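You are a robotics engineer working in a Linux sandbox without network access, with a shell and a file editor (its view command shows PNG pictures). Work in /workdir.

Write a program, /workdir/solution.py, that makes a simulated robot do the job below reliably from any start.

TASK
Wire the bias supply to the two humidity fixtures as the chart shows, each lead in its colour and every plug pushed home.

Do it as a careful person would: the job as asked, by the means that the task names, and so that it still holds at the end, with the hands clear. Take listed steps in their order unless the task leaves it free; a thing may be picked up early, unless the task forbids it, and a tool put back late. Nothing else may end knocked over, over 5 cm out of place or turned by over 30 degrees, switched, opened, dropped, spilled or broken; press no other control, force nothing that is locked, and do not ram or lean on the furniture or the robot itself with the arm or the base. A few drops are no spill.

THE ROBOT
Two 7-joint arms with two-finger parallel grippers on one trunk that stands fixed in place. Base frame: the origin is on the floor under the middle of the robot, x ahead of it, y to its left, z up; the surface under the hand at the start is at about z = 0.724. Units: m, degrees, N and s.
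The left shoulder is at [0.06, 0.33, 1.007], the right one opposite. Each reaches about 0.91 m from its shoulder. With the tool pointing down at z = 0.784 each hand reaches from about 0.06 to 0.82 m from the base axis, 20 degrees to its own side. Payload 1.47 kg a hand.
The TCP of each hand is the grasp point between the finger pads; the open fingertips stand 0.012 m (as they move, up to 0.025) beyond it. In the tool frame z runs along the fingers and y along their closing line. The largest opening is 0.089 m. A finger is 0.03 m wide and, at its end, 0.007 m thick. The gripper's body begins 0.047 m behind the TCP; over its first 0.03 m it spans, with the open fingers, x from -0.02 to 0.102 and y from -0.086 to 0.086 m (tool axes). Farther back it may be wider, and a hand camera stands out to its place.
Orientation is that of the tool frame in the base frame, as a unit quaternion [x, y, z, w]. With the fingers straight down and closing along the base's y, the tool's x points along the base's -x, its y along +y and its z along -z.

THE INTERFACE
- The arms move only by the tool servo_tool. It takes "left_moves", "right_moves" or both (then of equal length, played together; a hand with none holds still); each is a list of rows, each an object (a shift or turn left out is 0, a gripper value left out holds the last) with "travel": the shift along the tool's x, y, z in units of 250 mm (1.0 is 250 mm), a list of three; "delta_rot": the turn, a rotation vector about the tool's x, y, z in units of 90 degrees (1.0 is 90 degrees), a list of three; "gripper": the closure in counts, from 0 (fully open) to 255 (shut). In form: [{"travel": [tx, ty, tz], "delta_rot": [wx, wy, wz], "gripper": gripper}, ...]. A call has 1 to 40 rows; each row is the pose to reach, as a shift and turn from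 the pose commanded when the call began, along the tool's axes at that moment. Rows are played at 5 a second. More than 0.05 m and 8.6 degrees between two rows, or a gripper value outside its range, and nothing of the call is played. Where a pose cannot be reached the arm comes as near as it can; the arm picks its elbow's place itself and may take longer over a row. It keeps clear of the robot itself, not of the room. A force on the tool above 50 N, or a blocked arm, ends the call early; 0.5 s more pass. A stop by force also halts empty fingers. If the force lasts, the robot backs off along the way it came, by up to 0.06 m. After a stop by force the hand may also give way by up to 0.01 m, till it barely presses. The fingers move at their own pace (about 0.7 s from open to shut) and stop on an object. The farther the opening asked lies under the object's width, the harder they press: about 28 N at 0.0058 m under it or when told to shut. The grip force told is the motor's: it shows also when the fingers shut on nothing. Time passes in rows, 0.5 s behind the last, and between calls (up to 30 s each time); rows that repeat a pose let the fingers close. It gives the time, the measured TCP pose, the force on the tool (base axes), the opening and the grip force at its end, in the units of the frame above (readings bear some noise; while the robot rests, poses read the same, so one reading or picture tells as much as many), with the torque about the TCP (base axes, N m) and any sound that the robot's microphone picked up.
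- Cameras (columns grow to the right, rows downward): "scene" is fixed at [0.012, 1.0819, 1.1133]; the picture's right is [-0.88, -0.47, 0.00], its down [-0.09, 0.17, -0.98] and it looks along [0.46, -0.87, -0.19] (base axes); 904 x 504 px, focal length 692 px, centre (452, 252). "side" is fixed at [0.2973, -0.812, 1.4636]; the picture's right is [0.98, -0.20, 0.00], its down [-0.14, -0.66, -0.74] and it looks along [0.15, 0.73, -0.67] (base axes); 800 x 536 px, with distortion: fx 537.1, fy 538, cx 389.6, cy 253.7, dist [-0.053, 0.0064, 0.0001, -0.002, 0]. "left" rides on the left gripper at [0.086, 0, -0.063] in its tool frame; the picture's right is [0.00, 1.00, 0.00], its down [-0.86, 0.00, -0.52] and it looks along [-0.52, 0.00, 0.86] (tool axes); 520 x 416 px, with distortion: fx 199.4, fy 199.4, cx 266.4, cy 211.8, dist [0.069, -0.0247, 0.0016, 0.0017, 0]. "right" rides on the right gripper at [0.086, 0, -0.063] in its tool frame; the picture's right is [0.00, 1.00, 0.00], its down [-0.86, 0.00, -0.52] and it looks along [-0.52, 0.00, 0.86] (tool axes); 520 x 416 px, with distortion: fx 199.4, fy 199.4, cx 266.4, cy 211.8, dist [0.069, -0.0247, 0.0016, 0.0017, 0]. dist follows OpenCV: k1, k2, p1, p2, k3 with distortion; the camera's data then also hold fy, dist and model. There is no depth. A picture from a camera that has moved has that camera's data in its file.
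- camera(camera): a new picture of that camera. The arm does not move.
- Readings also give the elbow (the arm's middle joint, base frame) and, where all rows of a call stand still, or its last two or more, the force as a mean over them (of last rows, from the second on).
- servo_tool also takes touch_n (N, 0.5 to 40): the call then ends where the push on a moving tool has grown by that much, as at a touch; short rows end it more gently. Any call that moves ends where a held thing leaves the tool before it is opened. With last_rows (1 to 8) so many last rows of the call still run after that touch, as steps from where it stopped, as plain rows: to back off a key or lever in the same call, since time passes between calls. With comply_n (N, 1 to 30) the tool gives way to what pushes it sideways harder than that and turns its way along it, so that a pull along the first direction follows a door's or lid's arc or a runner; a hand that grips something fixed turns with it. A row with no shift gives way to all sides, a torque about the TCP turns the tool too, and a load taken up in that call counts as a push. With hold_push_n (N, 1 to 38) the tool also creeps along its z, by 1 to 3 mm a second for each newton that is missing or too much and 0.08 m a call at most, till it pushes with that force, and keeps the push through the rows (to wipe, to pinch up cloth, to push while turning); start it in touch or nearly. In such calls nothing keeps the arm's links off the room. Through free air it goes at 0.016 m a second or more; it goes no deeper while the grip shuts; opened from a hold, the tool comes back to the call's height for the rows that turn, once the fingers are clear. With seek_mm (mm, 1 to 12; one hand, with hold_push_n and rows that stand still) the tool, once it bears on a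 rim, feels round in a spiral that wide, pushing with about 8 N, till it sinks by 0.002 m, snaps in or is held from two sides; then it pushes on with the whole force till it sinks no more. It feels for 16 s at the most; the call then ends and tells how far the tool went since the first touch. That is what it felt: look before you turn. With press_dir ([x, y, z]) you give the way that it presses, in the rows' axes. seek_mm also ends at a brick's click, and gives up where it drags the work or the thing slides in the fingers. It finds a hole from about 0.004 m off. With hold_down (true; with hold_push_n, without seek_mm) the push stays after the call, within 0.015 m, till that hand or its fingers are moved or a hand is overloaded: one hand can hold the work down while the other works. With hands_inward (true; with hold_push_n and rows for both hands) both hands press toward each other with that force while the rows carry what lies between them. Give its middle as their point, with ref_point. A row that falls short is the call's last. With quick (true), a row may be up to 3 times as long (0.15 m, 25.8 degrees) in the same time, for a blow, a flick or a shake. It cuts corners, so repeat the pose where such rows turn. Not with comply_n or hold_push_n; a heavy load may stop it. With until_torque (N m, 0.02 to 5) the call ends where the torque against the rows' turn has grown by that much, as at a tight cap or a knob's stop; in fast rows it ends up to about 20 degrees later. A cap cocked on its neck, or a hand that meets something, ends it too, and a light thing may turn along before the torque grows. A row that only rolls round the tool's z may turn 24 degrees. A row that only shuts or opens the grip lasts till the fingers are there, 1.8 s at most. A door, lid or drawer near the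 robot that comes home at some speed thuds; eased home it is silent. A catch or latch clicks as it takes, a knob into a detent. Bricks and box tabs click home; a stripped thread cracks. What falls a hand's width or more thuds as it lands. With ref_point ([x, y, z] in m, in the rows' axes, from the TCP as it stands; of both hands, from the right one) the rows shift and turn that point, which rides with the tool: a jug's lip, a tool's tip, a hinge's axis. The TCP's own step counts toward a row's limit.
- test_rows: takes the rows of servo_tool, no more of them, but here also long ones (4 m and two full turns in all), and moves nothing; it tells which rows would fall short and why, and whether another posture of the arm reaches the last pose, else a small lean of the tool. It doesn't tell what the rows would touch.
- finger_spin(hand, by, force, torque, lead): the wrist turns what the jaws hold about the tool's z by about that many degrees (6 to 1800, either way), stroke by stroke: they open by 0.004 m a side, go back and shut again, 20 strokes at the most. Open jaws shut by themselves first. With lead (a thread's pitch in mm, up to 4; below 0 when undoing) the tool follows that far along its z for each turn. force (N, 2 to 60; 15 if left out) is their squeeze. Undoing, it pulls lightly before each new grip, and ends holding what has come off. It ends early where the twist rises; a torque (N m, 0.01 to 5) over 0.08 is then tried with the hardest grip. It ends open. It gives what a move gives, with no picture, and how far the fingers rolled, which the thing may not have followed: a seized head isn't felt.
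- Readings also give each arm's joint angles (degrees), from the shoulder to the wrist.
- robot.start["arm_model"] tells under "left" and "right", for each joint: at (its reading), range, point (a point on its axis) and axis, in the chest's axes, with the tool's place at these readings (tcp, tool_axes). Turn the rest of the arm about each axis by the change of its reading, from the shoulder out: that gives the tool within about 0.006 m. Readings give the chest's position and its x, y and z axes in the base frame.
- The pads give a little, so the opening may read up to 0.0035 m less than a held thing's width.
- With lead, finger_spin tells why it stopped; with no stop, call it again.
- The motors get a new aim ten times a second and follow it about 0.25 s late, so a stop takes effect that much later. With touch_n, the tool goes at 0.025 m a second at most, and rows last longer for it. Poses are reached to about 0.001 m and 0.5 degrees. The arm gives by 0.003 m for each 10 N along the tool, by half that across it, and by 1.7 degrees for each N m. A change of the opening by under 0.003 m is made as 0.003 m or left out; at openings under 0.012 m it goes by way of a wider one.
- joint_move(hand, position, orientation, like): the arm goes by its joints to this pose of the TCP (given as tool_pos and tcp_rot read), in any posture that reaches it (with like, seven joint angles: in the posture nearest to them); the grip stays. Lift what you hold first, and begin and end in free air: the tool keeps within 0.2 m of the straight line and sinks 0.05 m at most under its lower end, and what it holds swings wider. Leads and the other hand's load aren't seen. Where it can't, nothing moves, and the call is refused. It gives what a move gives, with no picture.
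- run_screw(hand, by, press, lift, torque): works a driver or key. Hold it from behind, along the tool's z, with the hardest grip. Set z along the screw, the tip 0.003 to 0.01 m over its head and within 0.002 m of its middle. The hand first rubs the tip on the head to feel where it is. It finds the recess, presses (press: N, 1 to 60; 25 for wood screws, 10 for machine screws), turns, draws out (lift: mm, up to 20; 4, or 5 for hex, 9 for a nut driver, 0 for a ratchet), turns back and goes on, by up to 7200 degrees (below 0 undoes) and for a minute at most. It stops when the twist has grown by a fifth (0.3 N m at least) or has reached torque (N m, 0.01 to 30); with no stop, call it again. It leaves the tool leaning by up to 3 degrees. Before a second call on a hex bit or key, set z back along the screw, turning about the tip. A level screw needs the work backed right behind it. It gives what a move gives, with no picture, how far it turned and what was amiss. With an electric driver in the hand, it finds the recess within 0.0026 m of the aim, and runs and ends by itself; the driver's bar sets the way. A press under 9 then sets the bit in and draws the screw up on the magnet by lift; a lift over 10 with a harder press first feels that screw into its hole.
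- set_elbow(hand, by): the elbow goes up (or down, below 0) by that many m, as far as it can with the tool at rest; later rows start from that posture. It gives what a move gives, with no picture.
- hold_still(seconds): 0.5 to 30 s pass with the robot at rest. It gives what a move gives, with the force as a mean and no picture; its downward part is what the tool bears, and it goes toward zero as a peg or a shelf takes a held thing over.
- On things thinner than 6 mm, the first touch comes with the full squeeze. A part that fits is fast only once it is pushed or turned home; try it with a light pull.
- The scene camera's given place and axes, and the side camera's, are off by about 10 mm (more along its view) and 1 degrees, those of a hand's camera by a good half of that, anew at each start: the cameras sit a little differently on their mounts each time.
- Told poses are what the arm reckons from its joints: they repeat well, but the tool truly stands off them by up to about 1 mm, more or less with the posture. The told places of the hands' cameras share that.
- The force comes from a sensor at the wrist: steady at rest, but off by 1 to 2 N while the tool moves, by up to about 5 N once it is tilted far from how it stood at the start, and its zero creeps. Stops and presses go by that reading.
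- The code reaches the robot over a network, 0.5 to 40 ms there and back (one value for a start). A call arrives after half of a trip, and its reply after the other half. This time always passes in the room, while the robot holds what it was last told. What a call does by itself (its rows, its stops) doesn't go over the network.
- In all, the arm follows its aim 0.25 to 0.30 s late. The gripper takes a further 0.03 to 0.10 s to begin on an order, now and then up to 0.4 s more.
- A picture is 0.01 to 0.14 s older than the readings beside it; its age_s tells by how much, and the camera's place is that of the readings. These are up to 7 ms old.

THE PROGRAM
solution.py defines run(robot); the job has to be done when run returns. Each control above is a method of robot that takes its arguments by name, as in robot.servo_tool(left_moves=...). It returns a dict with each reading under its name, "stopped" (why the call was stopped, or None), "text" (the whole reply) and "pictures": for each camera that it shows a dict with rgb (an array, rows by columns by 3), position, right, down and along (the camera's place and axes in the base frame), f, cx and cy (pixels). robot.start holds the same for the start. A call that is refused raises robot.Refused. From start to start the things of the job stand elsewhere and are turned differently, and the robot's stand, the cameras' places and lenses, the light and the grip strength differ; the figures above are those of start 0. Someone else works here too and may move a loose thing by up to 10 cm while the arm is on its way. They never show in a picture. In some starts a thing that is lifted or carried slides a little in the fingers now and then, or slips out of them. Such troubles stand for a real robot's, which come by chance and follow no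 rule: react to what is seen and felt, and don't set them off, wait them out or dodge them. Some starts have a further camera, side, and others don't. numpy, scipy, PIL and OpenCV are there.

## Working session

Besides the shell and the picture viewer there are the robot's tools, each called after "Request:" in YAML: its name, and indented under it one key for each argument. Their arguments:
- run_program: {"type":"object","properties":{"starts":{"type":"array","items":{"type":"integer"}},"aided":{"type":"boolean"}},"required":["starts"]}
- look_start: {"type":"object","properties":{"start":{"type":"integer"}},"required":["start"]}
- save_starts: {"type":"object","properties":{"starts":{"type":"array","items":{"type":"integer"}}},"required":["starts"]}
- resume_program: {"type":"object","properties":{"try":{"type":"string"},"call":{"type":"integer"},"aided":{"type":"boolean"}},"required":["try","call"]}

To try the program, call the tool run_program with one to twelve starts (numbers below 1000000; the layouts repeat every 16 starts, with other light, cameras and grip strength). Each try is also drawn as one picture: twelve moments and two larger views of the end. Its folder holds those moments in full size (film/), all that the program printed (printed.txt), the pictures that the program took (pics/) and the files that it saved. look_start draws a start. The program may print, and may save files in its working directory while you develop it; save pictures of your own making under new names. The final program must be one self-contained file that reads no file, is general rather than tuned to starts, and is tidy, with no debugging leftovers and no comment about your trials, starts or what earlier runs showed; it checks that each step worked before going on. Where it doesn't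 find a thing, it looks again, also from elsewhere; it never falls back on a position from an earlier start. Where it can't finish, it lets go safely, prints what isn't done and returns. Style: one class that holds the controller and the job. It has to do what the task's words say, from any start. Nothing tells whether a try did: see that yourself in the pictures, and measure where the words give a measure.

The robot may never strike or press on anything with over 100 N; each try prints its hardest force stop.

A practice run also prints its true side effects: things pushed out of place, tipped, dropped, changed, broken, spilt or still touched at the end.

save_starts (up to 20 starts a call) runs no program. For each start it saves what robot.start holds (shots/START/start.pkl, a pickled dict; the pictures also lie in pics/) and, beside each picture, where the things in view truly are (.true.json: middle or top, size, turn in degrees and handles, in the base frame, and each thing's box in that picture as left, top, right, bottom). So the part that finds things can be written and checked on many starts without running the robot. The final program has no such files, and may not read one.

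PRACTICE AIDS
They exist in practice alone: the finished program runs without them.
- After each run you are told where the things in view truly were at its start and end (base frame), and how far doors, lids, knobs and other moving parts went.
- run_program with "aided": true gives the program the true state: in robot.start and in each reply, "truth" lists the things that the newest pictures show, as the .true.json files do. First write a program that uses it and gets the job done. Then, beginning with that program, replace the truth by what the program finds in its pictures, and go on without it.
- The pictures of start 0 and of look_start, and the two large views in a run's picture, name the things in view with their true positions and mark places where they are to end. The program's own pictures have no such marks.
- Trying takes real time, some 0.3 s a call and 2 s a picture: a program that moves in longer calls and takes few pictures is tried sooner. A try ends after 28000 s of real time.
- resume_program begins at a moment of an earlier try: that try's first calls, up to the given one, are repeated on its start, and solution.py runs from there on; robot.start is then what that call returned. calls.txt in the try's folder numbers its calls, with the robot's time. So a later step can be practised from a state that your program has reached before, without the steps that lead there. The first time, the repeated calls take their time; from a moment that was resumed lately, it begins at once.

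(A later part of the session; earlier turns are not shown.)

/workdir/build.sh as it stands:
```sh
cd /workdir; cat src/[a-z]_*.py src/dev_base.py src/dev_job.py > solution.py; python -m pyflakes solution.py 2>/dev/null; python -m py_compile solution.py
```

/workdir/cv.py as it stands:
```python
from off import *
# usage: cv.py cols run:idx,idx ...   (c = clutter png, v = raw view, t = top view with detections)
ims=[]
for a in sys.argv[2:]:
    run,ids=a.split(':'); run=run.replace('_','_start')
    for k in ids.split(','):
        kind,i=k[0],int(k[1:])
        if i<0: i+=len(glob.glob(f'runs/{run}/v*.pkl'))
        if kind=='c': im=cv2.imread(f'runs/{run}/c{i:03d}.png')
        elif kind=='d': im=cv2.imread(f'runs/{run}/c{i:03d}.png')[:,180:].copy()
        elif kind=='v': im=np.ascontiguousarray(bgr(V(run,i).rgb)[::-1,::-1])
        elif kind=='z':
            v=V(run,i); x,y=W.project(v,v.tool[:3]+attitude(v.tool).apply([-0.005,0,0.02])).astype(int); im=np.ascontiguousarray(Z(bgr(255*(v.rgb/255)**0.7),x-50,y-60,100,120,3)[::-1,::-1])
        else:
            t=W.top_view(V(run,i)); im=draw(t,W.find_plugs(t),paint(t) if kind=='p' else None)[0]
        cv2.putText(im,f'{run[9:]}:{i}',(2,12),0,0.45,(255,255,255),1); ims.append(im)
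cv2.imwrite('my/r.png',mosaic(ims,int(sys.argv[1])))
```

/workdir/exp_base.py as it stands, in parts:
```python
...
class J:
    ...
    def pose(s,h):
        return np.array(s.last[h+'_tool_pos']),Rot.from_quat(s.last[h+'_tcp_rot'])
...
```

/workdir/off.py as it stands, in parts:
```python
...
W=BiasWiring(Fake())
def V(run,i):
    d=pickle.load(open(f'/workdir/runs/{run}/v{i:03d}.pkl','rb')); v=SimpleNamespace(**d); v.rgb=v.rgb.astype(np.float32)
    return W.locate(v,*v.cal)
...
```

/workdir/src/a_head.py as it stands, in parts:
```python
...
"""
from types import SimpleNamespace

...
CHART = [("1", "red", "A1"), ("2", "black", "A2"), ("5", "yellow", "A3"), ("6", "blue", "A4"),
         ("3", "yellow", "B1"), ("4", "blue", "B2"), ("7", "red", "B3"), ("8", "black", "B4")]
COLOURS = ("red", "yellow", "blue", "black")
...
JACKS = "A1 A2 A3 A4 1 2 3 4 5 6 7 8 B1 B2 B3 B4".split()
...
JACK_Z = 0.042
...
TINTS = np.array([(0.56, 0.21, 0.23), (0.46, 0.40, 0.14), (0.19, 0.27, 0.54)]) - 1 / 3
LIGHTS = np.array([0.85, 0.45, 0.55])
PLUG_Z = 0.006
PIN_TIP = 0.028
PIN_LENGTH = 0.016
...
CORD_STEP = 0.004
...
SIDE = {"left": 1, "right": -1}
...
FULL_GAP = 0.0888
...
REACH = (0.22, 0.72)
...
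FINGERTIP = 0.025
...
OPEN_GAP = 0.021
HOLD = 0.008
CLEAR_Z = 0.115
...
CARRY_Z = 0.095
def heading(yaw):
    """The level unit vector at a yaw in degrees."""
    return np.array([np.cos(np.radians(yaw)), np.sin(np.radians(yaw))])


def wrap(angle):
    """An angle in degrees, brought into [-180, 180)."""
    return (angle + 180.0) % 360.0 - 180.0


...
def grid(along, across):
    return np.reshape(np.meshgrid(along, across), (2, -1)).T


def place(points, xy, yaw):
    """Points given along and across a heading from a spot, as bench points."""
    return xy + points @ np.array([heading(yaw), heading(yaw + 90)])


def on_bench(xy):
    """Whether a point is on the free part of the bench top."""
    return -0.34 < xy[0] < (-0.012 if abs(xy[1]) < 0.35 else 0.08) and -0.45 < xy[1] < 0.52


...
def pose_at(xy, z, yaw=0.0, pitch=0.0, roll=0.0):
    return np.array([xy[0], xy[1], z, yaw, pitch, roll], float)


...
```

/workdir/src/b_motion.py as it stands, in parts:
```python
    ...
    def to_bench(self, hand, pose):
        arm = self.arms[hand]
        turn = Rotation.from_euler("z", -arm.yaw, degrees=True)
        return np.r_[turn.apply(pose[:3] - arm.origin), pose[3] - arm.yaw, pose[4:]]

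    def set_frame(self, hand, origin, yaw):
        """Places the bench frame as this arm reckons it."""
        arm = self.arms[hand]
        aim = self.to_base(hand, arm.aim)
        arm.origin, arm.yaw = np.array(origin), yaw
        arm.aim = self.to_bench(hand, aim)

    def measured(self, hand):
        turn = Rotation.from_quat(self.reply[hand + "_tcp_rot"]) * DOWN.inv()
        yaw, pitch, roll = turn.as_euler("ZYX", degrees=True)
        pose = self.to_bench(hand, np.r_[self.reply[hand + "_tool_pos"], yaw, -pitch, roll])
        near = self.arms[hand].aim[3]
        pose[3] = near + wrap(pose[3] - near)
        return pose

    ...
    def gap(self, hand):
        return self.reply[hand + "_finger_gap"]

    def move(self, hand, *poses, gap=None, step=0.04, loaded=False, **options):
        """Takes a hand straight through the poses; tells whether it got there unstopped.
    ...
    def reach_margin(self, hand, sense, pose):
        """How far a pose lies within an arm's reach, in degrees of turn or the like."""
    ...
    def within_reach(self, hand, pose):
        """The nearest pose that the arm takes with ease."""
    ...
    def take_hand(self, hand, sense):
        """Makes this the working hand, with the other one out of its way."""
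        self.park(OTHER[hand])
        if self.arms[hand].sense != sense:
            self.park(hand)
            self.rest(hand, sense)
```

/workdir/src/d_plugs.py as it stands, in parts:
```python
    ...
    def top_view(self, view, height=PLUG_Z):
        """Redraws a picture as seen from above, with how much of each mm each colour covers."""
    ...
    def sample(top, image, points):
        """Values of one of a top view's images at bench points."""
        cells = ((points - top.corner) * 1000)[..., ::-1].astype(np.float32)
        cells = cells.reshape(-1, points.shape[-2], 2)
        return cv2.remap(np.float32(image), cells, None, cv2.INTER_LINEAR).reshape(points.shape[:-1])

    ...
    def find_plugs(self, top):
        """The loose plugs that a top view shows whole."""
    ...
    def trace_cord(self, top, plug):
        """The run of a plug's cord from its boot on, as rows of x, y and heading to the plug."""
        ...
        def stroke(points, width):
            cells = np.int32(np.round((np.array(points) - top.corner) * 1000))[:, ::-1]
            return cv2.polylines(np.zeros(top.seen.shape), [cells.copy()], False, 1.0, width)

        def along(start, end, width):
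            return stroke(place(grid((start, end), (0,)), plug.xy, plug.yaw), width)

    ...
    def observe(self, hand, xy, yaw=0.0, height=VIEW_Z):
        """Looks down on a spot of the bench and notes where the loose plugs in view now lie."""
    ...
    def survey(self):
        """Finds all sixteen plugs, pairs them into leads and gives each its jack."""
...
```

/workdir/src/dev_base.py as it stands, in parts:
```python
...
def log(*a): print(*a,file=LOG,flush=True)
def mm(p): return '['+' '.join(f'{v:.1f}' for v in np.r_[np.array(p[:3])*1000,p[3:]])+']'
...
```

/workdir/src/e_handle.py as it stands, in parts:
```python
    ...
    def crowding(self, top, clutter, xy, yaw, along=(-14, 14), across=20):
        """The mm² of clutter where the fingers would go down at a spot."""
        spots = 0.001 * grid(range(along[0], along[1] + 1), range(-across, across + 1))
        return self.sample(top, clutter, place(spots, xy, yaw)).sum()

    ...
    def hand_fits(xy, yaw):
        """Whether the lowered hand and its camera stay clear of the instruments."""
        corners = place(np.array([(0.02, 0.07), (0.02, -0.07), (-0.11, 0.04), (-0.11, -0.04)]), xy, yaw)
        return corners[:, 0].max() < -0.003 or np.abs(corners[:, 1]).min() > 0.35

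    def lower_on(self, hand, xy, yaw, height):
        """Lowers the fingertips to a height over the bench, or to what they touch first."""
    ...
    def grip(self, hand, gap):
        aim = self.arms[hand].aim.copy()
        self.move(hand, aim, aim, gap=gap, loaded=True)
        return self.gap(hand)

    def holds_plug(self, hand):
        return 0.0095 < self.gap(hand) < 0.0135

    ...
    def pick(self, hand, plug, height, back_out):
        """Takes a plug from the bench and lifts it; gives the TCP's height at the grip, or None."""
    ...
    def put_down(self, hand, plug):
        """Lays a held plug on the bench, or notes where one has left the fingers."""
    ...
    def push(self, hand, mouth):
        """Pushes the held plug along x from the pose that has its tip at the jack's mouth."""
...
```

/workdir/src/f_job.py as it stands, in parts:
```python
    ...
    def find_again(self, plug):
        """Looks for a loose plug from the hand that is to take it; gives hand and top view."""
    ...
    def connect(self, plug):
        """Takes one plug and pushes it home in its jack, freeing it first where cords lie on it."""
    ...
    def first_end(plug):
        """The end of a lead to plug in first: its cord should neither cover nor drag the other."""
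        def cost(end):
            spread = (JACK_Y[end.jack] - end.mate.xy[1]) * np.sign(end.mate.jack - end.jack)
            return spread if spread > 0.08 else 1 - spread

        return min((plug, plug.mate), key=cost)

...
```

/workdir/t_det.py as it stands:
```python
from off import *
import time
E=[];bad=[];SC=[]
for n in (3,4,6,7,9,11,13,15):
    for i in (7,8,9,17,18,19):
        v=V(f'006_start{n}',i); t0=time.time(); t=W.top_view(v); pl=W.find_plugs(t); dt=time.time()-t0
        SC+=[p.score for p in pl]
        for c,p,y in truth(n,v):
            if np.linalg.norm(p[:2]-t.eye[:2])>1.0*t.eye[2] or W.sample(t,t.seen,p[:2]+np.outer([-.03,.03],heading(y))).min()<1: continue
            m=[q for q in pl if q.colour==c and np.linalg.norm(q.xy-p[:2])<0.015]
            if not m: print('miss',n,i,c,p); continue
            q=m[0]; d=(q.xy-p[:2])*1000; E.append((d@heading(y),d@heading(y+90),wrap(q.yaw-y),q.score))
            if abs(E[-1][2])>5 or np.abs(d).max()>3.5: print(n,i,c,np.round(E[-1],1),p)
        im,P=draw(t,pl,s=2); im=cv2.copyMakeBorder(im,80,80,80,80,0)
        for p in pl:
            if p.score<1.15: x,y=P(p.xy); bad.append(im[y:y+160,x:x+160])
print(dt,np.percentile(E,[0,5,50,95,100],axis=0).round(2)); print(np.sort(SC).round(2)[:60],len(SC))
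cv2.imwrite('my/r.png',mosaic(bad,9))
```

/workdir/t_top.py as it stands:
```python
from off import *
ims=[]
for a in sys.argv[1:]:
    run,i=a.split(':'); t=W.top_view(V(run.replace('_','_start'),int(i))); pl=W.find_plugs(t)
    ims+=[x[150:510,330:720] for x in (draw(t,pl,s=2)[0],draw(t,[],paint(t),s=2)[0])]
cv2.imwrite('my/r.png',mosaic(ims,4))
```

View /workdir/my/r.png

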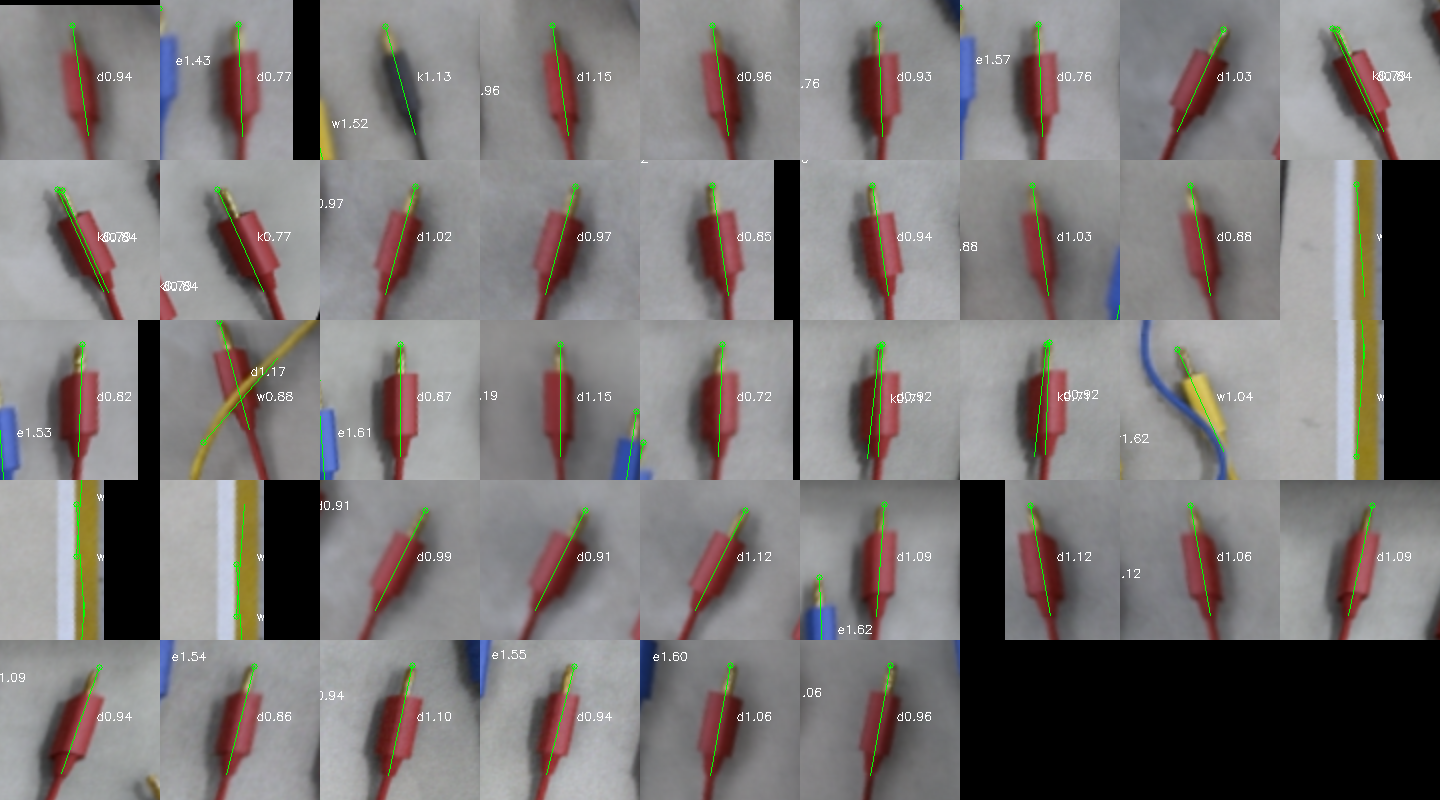

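```bash
cd /workdir && sed -i 's/LIGHTS = np.array(\[0.85, 0.45, 0.55\])/LIGHTS = np.array([0.42, 0.85, 0.55])/' src/a_head.py && python t_det.py | tail -7; python t_top.py 007_0:48 007_0:85 007_0:28 007_0:65 007_11:61 007_7:18
```

```text
0.2575223445892334 [[-5.06 -2.59 -2.48  1.02]
 [-2.23 -0.95 -1.68  1.38]
 [-0.18  0.41  0.32  1.57]
 [ 1.38  1.67  2.23  1.63]
 [ 2.42  5.78  2.81  1.64]]
[0.72 0.81 0.84 0.85 0.94 0.95 1.02 1.13 1.15 1.18 1.23 1.33 1.35 1.36 1.37 1.37 1.37 1.38 1.39 1.39 1.39 1.39 1.4  1.4  1.41 1.41 1.41 1.41 1.42 1.42 1.42 1.42 1.43 1.43 1.43 1.43 1.43 1.44 1.44
 1.44 1.44 1.44 1.45 1.45 1.45 1.46 1.46 1.46 1.46 1.46 1.47 1.47 1.47 1.47 1.47 1.47 1.47 1.47 1.47 1.47] 343
```

View /workdir/my/r.png

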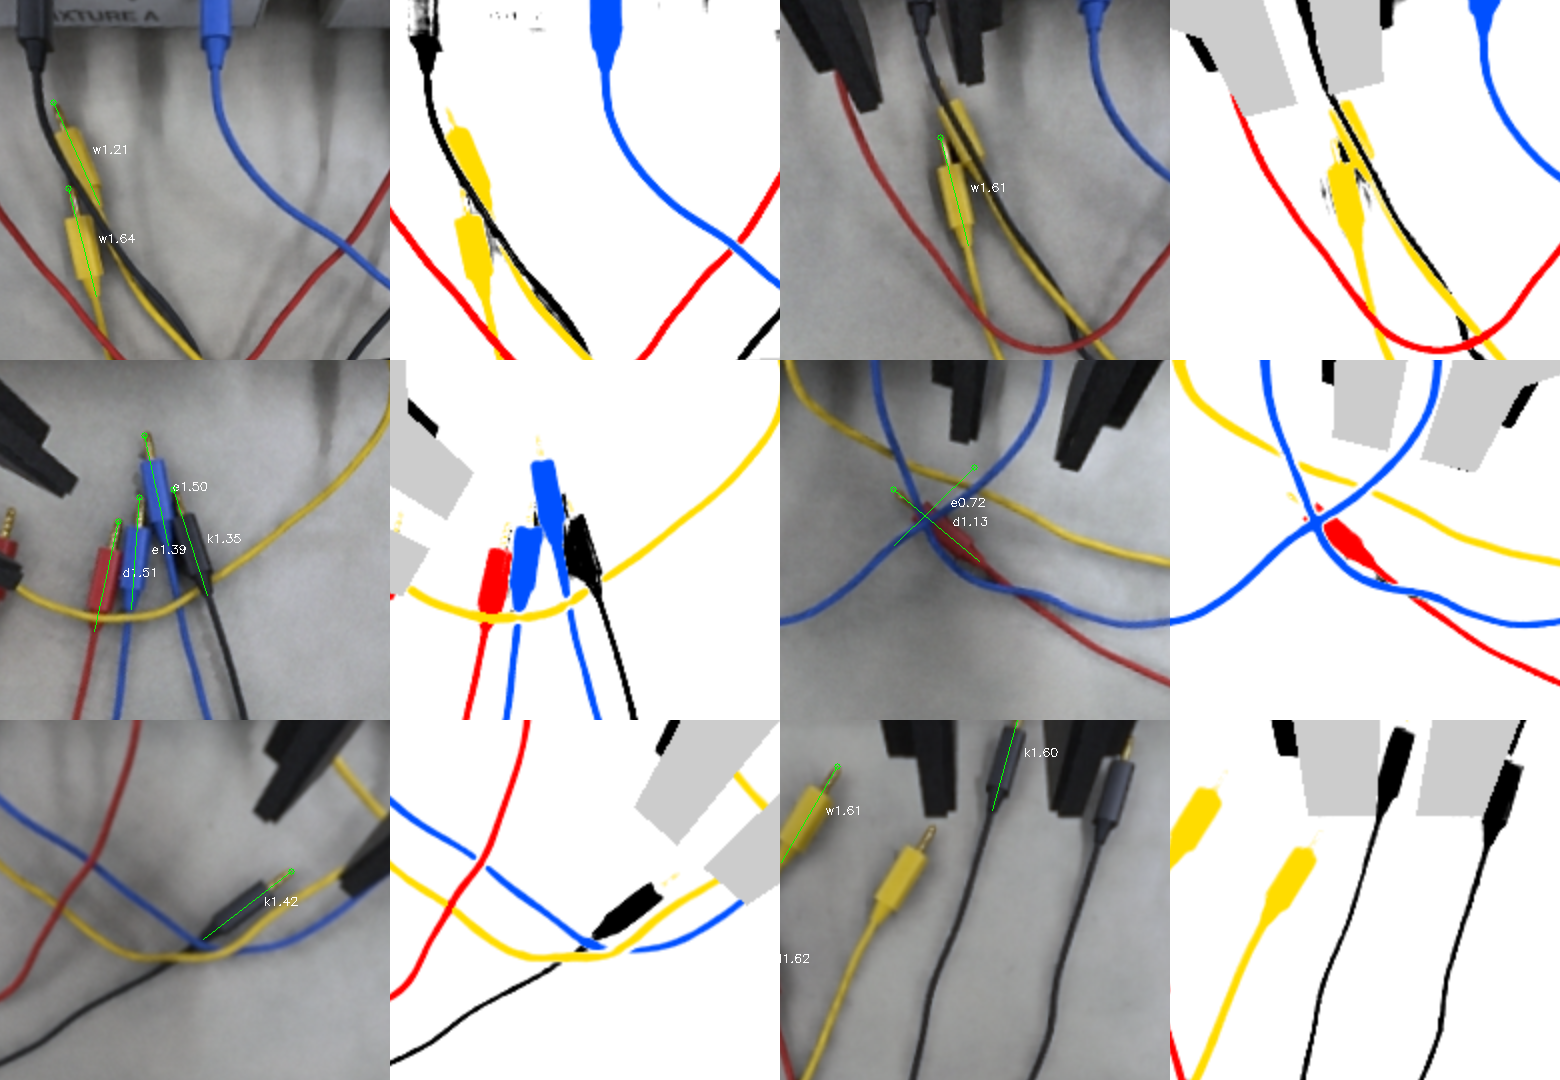

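```bash
cd /workdir && python - <<'EOF'
def sub(f,*pairs):
    s=open(f).read()
    for a,b in pairs:
        if isinstance(a,tuple):
            i=s.index(a[0]); j=s.index(a[1],i) if a[1] else len(s); s=s[:i]+b+s[j:]
        else:
            assert s.count(a)==1,(f,a,s.count(a)); s=s.replace(a,b)
    open(f,'w').write(s)
import inspect
open('ed.py','w').write('''def sub(f,*pairs):
    f='/workdir/src/'+f+'.py'; s=open(f).read()
    for a,b in pairs:
        if isinstance(a,tuple):
            i=s.index(a[0]); j=s.index(a[1],i) if a[1] else len(s); s=s[:i]+b+s[j:]
        else:
            assert s.count(a)==1,(f,a,s.count(a)); s=s.replace(a,b)
    open(f,'w').write(s)
''')
EOF
python - <<'EOF'
import sys; sys.path.insert(0,'/workdir')
from ed import sub
sub('a_head',("SURE_SCORE = 1.0\n","SURE_SCORE = 1.05\nCORD_LENGTH = 0.34\n"),("CARRY_Z = 0.095","CARRY_Z = 0.13"),
("FINGERTIP = 0.025\n","""FINGERTIP = 0.025
WRIST = 0.28
# How far the aim has to lead the tool's pose for each newton of push along x.
GIVE = np.array([0.0005, 0.0, 0.00017, 0.0, 0.05, 0.0])
"""))
sub('b_motion',
("""                rows[0]["gripper"] = int(np.clip(round(255 * (1 - gap / FULL_GAP)), 0, 255))
""","""                clear = np.argmax([pose[2] > CLEAR_Z - 0.005 for pose in part])
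                rows[clear]["gripper"] = int(round(255 * (1 - gap / FULL_GAP)))
"""),
("""        `gap` is the opening to take on the way. `loaded` marks a move that ends in contact,
        where the measured pose says nothing about the commanded one.""","""        `gap` is the opening to take, above the work if the way leads there. `loaded` marks a move
        that ends in contact, where the measured pose says nothing about the commanded one."""),
("""        return self.to_bench(hand, base)

    def travel(self, hand, pose):""","""        base[4] = max(base[4], -np.degrees((REACH[1] - radius) / WRIST))
        return self.to_bench(hand, base)

    def travel(self, hand, pose, gap=FULL_GAP):"""),
("gap=OPEN_GAP)","gap=gap)"))
sub('d_plugs',
("""            (beside < -0.002 - 0.18 * view.gap) | (beside > 0.010 + 1.2 * np.maximum(0, -down)))""",
"""            (beside < -0.002 - 0.15 * view.gap) | (beside > 0.024 - 0.5 * down))"""),
("(down > -0.03) & (","(down > -0.022) & ("),
("for _ in range(40):","for _ in range(50):"),
(("        shown = self.sample(top, image","    def clutter"),'''        shown = self.sample(top, image, paths[0, :, :2]) > 0.35
        hidden = self.sample(top, sum(top.cover[name] for name in COLOURS), paths[0, :, :2]) > 0.35
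        lost = np.argmax(np.r_[np.convolve(shown | hidden, np.ones(3))[2:] == 0, True])
        return paths[0, :np.flatnonzero(shown[:lost]).max(initial=0) + 1]

'''),
("""        def along(start, end, width):
            return stroke(place(grid((start, end), (0,)), plug.xy, plug.yaw), width)
""","""        def along(start, end, width, thing=plug):
            return stroke(place(grid((start, end), (0,)), thing.xy, thing.yaw), width)
"""),
(("            if other.home:\n","        return things"),"""            if other.home:
                things += 3 * along(-0.028, 0.012, 28, other)
            elif other.in_view and other is not plug:
                things += 6 * along(-0.015, 0.008, 12, other)
"""),
(("        spot = xy + 0.035","        self.travel(hand, self.within"),"        spot = (min(xy[0] + 0.01, -0.03), xy[1])\n"),
(("    def survey",None),'''    def survey(self):
        """Finds all sixteen plugs, pairs them into leads and gives each its jack."""
        for x in (-0.11, -0.19, -0.05, -0.14):
            sightings = []
            for hand in sorted(SIDE, key=lambda name: self.arms[name].resting):
                self.take_hand(hand, SIDE[hand])
                for y in (0.05, 0.15, 0.25, 0.35):
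                    sightings += self.observe(hand, (x, SIDE[hand] * y), height=0.14).plugs
            groups = {colour: [] for colour in COLOURS}
            for plug in sorted(sightings, key=lambda seen: -seen.score):
                group = groups[plug.colour]
                if len(group) < 4 and plug.score > 0.9 and all(
                        np.linalg.norm(other.xy - plug.xy) > 0.024 for other in group):
                    group.append(plug)
            if all(len(group) == 4 for group in groups.values()):
                break
        else:
            return False
        for output, colour, terminal in CHART:
            group = sorted(groups[colour], key=lambda plug: -plug.xy[1])
            ends = group[:2] if terminal.startswith("A") else group[2:]
            jacks = sorted(map(JACKS.index, (output, terminal)))
            for plug, mate, jack in zip(ends, ends[::-1], jacks):
                plug.mate, plug.jack, plug.home, plug.in_view = mate, jack, False, True
            self.plugs += ends
        return True
'''))
sub('e_handle',
("pose_at(xy, FINGERTIP + 0.055, yaw)):","pose_at(xy, FINGERTIP + 0.055, yaw), OPEN_GAP):"),
(("    def pull_clear","    def pick"),'''    def under_wiring(self, xy):
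        """Whether a spot lies within the bow of a lead that is plugged in."""
        return xy[0] > -0.165 and any(
            plug.home and plug.mate.home and plug.xy[1] - 0.02 < xy[1] < plug.mate.xy[1] + 0.02
            for plug in self.plugs)

    def plan_pull(self, top, clutter, plug, cord, tried):
        """Chooses where to take a plug's cord, with which hand, and where to draw the plug to."""
        holds, landings, plans = [], [], []
        for k in range(3, len(cord) - 2):
            xy, yaw = cord[k, :2], wrap(cord[k - 1:k + 3, 2].mean())
            if on_bench(xy - [0.035, 0.02]):
                cost = (0.3 * k * CORD_STEP + 0.5 * max(0.0, xy[0] + 0.17)
                        + 0.002 * self.crowding(top, clutter, xy, yaw)
                        + 0.002 * self.crowding(top, clutter, xy, yaw, across=12)
                        + 0.05 * sum(np.linalg.norm(xy - spot) < 0.02 for spot in tried))
                holds.append((cost, k * CORD_STEP, xy, yaw))
        for yaw, way in grid(range(-90, 91, 15), np.arange(0.04, 0.21, 0.015)):
            xy = plug.xy - way * heading(yaw)
            if -0.25 < xy[0] < -0.11 and -0.40 < xy[1] < 0.42:
                cost = (0.5 * way + 1e-5 * yaw ** 2 + 0.1 * self.under_wiring(xy + [0.02, 0])
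                        + 0.0003 * self.crowding(top, clutter, xy, yaw, (-35, 25), 26)
                        + 0.0005 * self.crowding(top, clutter, xy, yaw, (-30, 20), 13))
                landings.append((cost, xy, yaw))
        holds, landings = (sorted(each, key=lambda item: item[0])[:20] for each in (holds, landings))
        for (cost, length, xy, yaw), (more, landing, final) in product(holds, landings):
            end = landing - (PIN_TIP + length) * heading(final)
            boot = plug.mate.xy - PIN_TIP * heading(plug.mate.yaw)
            drag = np.linalg.norm(end - boot) + length + 0.02 - CORD_LENGTH
            if drag > 0 and plug.mate.home:
                continue
            for hand, sense, flip in product(SIDE, (1, -1), (0, -180, 180)):
                arm = self.arms[hand]
                margin = min(self.reach_margin(hand, sense, pose_at(xy, 0, yaw + flip)) + 12,
                             self.reach_margin(hand, sense, pose_at(end, 0, final + flip)) + 15)
                if margin > 0 and self.hand_fits(xy, yaw + flip):
                    bother = 0.02 * arm.resting + 0.04 * (sense != arm.sense) + 0.05 * (flip != 0)
                    plans.append(SimpleNamespace(
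                        cost=cost + more + bother + max(drag, 0), hand=hand, sense=sense, xy=xy,
                        yaw=yaw + flip, end=pose_at(end, FINGERTIP + 0.018, final + flip),
                        landing=landing, final=final))
        return min(plans, key=lambda plan: plan.cost, default=None)

    def pull(self, plug, plan):
        """Draws a plug into the open by its cord, gently enough to leave the wiring in place."""
        hand = plan.hand
        self.take_hand(hand, plan.sense)
        yaw = self.within_reach(hand, pose_at(plan.xy, 0, plan.yaw))[3]
        if self.lower_on(hand, plan.xy, yaw, -0.003):
            if 0.001 < self.grip(hand, 0.0) < 0.009:
                self.move(hand, self.arms[hand].aim + [0, 0, 0.012, 0, 0, 0])
                if self.move(hand, self.within_reach(hand, plan.end), touch_n=4):
                    plug.xy, plug.yaw = plan.landing, plan.final
            self.grip(hand, OPEN_GAP)

'''),
(("    def push",None),'''    def push(self, hand, mouth):
        """Pushes the held plug along x from the pose that has its tip at the jack's mouth.

        Gives "home", "missed" (the tip met the rim) or "stuck"; only a plug that is home stays.
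        """
        arm, idle, depth = self.arms[hand], self.force(hand), -1.0
        ahead = np.array([1.0, 0, 0, 0, 0, 0])
        goal, outcome = mouth + 0.012 * ahead, "stuck"
        for _ in range(9):
            self.move(hand, goal, step=0.006, loaded=True)
            before, depth = depth, self.measured(hand)[0] - mouth[0]
            force = self.force(hand) - idle
            if "snap" in str(self.reply.get("heard")):
                self.move(hand, mouth + depth * ahead, loaded=True)
                return "home"
            if depth < 0.003 and -force[0] > 14:
                outcome = "missed"
                break
            if not self.holds_plug(hand) or -force[0] > 39 and depth < before + 0.0005:
                break
            goal = arm.aim + GIVE * np.clip(43 + force[0], 1, 12)
            goal[1:3] += 0.0004 * force[1:]
        self.move(hand, mouth + depth * ahead, mouth - 0.01 * ahead, step=0.01)
        return outcome

    def insert(self, hand, plug, level, wary):
        """Carries a held plug to its jack and pushes it home; `wary` stops at a caught cord."""
        jack = self.arms[hand].jacks[plug.jack]
        mouth = pose_at(jack[:2] - [PIN_TIP + HOLD, 0], level + JACK_Z - PLUG_Z)
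        before = mouth - [0.01, 0, 0, 0, 0, 0]
        if not self.move(hand, pose_at(before, CARRY_Z), step=0.025, **{"touch_n": 6} if wary else {}):
            return False
        if not self.move(hand, before + [0, 0, 0.008, 0, 0, 0], step=0.025):
            return False
        for dy, dz in ((0, 0), (0, 3), (0, -3), (0, 6), (3, 1), (-3, 1)):
            shift = np.array([0, dy, dz, 0, 0, 0]) * 0.001
            if not self.holds_plug(hand) or not self.move(hand, before + shift):
                return False
            outcome = self.push(hand, mouth + shift)
            if outcome == "home":
                self.grip(hand, OPEN_GAP)
                plug.home, plug.xy, plug.yaw = True, jack[:2] - [PIN_TIP - PIN_LENGTH, 0], 0.0
            if outcome != "missed":
                break
        return plug.home
'''))
sub('f_job',
(("    def connect","    @staticmethod"),'''    def connect(self, plug):
        """Takes one plug and pushes it home in its jack, freeing it first where cords lie on it."""
        tried, failures, mate_freed = [], 0, plug.mate.home
        while failures < 5:
            hand, top = self.find_again(plug)
            if not mate_freed and plug.mate.in_view and self.under_wiring(plug.mate.xy):
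                mate_freed = True
                if self.free(top, plug.mate, []):
                    continue
            clutter = self.clutter(top, plug, self.trace_cord(top, plug))
            hold = plug.xy - HOLD * heading(plug.yaw)
            possible = plug.in_view and self.hand_fits(hold, plug.yaw)
            between = self.crowding(top, clutter, hold, plug.yaw, across=12) > 8
            beside = self.crowding(top, clutter, hold, plug.yaw)
            if not possible or between or beside > (150, 8, -1)[min(failures, 2)]:
                if len(tried) < 3 + failures and self.free(top, plug, tried):
                    if failures < 2 or between or beside > 8 or not possible:
                        continue
            if not possible:
                return False
            covered = self.crowding(top, clutter, plug.xy, plug.yaw, (0, 30), 9) > 8
            level = self.pick(hand, plug, 0.004 if beside > 8 else 0.0015, 0.03 * covered)
            if level is not None:
                if self.insert(hand, plug, level, between or covered):
                    return True
                self.put_down(hand, plug)
            failures += 1
        return False

    def free(self, top, plug, tried):
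        """Tries to draw a plug out of the clutter, by a hold other than those already tried."""
        cord = self.trace_cord(top, plug)
        plan = self.plan_pull(top, self.clutter(top, plug, cord), plug, cord, tried)
        if plan:
            tried.append(plan.xy)
            self.pull(plug, plan)
        return plan is not None

'''),
("""            if not possible or between or beside > (150, 8, -1)[min(failures, 2)]:
                if len(tried) < 3 + failures and self.free(top, plug, tried):
                    if failures < 2 or between or beside > 8 or not possible:
                        continue
""","""            if not possible or between or beside > 150 or balked:
                balked = False
                if len(tried) < 3 + failures and self.free(top, plug, tried):
                    continue
"""),
("tried, failures, mate_freed = [], 0, plug.mate.home","tried, failures, balked, mate_freed = [], 0, False, plug.mate.home"),
("            failures += 1\n","            balked = level is None and (beside > 8 or failures > 0)\n            failures += 1\n"),
("""                return hand, top
        return None, None
""","""                break
        return hand, top
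"""),
("first = self.first_end(max(waiting, key=lambda plug: plug.xy[0]))","first = self.first_end(max(waiting, key=self.urgency))"),
("    def wire(self):",'''    def urgency(self, plug):
        """Plugs that could be taken for another lead's go first, then those near the panels."""
        lookalike = any(other.colour == plug.colour and not other.home
                        and other is not plug and other is not plug.mate
                        and np.linalg.norm(other.xy - plug.xy) < 0.25 for other in self.plugs)
        return lookalike, plug.xy[0]

    def wire(self):'''))
sub('dev_job',(("    def pull_clear","    def pick"),'''    def plan_pull(s,*a):
        t=time.time(); p=super().plan_pull(*a); log('PULL',p and (p.hand,p.sense,round(float(p.cost),2),mm(p.xy),int(p.yaw),mm(p.landing),int(p.final)),round(time.time()-t,1)); return p
'''),("cv2.imwrite(f'c{s.n-1:03d}.png'","if getattr(s,'last',None)==(s.n,id(plug)): return c\n        s.last=(s.n,id(plug)); cv2.imwrite(f'c{s.n-1:03d}.png'"))
sub('dev_base',("gap {s.gap(hand)*1000:.1f} F","gap {s.gap(hand)*1000:.1f}/{r[hand+'_finger_force']:.0f} F"))
EOF
cat > sm.py <<'EOF'
import sys,re,glob
for a in sys.argv[1:]:
  for d in sorted(glob.glob('runs/'+(a.replace('_','_start') if '_' in a else a+'_*'))):
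    print('==',d[5:]); out=[];cur='';pulls=0;plain=0;grip=0;outs=0
    for l in open(d+'/log.txt'):
        w=l.split()
        m=re.search(r'gap 1[12]\.\d/(\d+)',l)
        if m: grip=int(m[1])
        if 'OUT' in l: outs+=1
        if l.startswith('CONNECT'): cur=w[1][0:3]+w[1][w[1].index('>'):]+' '; odd=False; n=0
        elif l.startswith('SEEN'):
            m=re.search(r'>(\w+) at \[(.*)\.0, (.*)\.0\] (\S+) crowd (\d+) cord (\d+)',l); cur+=f"S{w[1]}{'' if cur.split()[0].endswith('>'+m[1]) else 'm'}({m[2]},{m[3]},{m[4]})c{m[5]} "
        elif l.startswith('PULL'):
            cur+='nopull ' if 'None' in l else 'pull '; pulls+='None' not in l; n+=1; odd|='None' in l or n>2
        elif l.startswith('PICK'):
            if 'None' in l: cur+='PICKFAIL '; odd=True
        elif l.startswith('PUSH'):
            if w[1]!='home': cur+=w[1]+' '; odd=True
        elif l.startswith('RESULT'):
            if odd or w[2]!='True': print(cur+w[2])
        elif l.startswith('  #'):
            m=re.search(r'q \[[^]]*\] (.*)',l)
            if m:
                t=m[1].replace('snap','').replace('OUT','').strip()
                if t and 'changed by as much' not in t: cur+=f'<{w[0]} {t[:110]}> '; odd=True
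        elif not l.startswith(('  found','adjust','INFO')):
            if l.startswith('END'): print(l.strip()[:20],w[-1],'pulls',pulls,'grip',grip,'outs',outs)
            elif l.startswith(('CHECK','Trace','  File','    ')) or 'Error' in l: print(l.rstrip())
            else: cur+=l.strip()+' '; odd=True
EOF
sed -i 's/^from types import/from itertools import product\nfrom types import/' src/a_head.py
cat > t_pull.py <<'EOF'
from off import *
import time
v=V('007_start11',61); t=W.top_view(v); p=W.find_plugs(t)[0]
for h in SIDE: W.set_frame(h,v.cal[1],v.cal[2]); W.arms[h].sense=SIDE[h]
p.mate=SimpleNamespace(xy=np.array([-0.012,0.283]),yaw=0,home=True)
t0=time.time(); c=W.trace_cord(t,p); print(len(c)); print(W.plan_pull(t,W.clutter(t,p,c),p,c,[]),time.time()-t0)
EOF
python t_pull.py; python cv.py 2 007_0:t5,p5; sh build.sh
```

```text
41
namespace(cost=np.float64(0.06332714774738998), hand='left', sense=1, xy=array([-0.1761,  0.15  ]), yaw=np.float64(-62.0), end=array([ -0.2651,   0.1556,   0.043 , -30.    ,   0.    ,   0.    ]), landing=array([-0.1889,  0.1116]), final=np.float64(-30.0)) 0.04323410987854004
```

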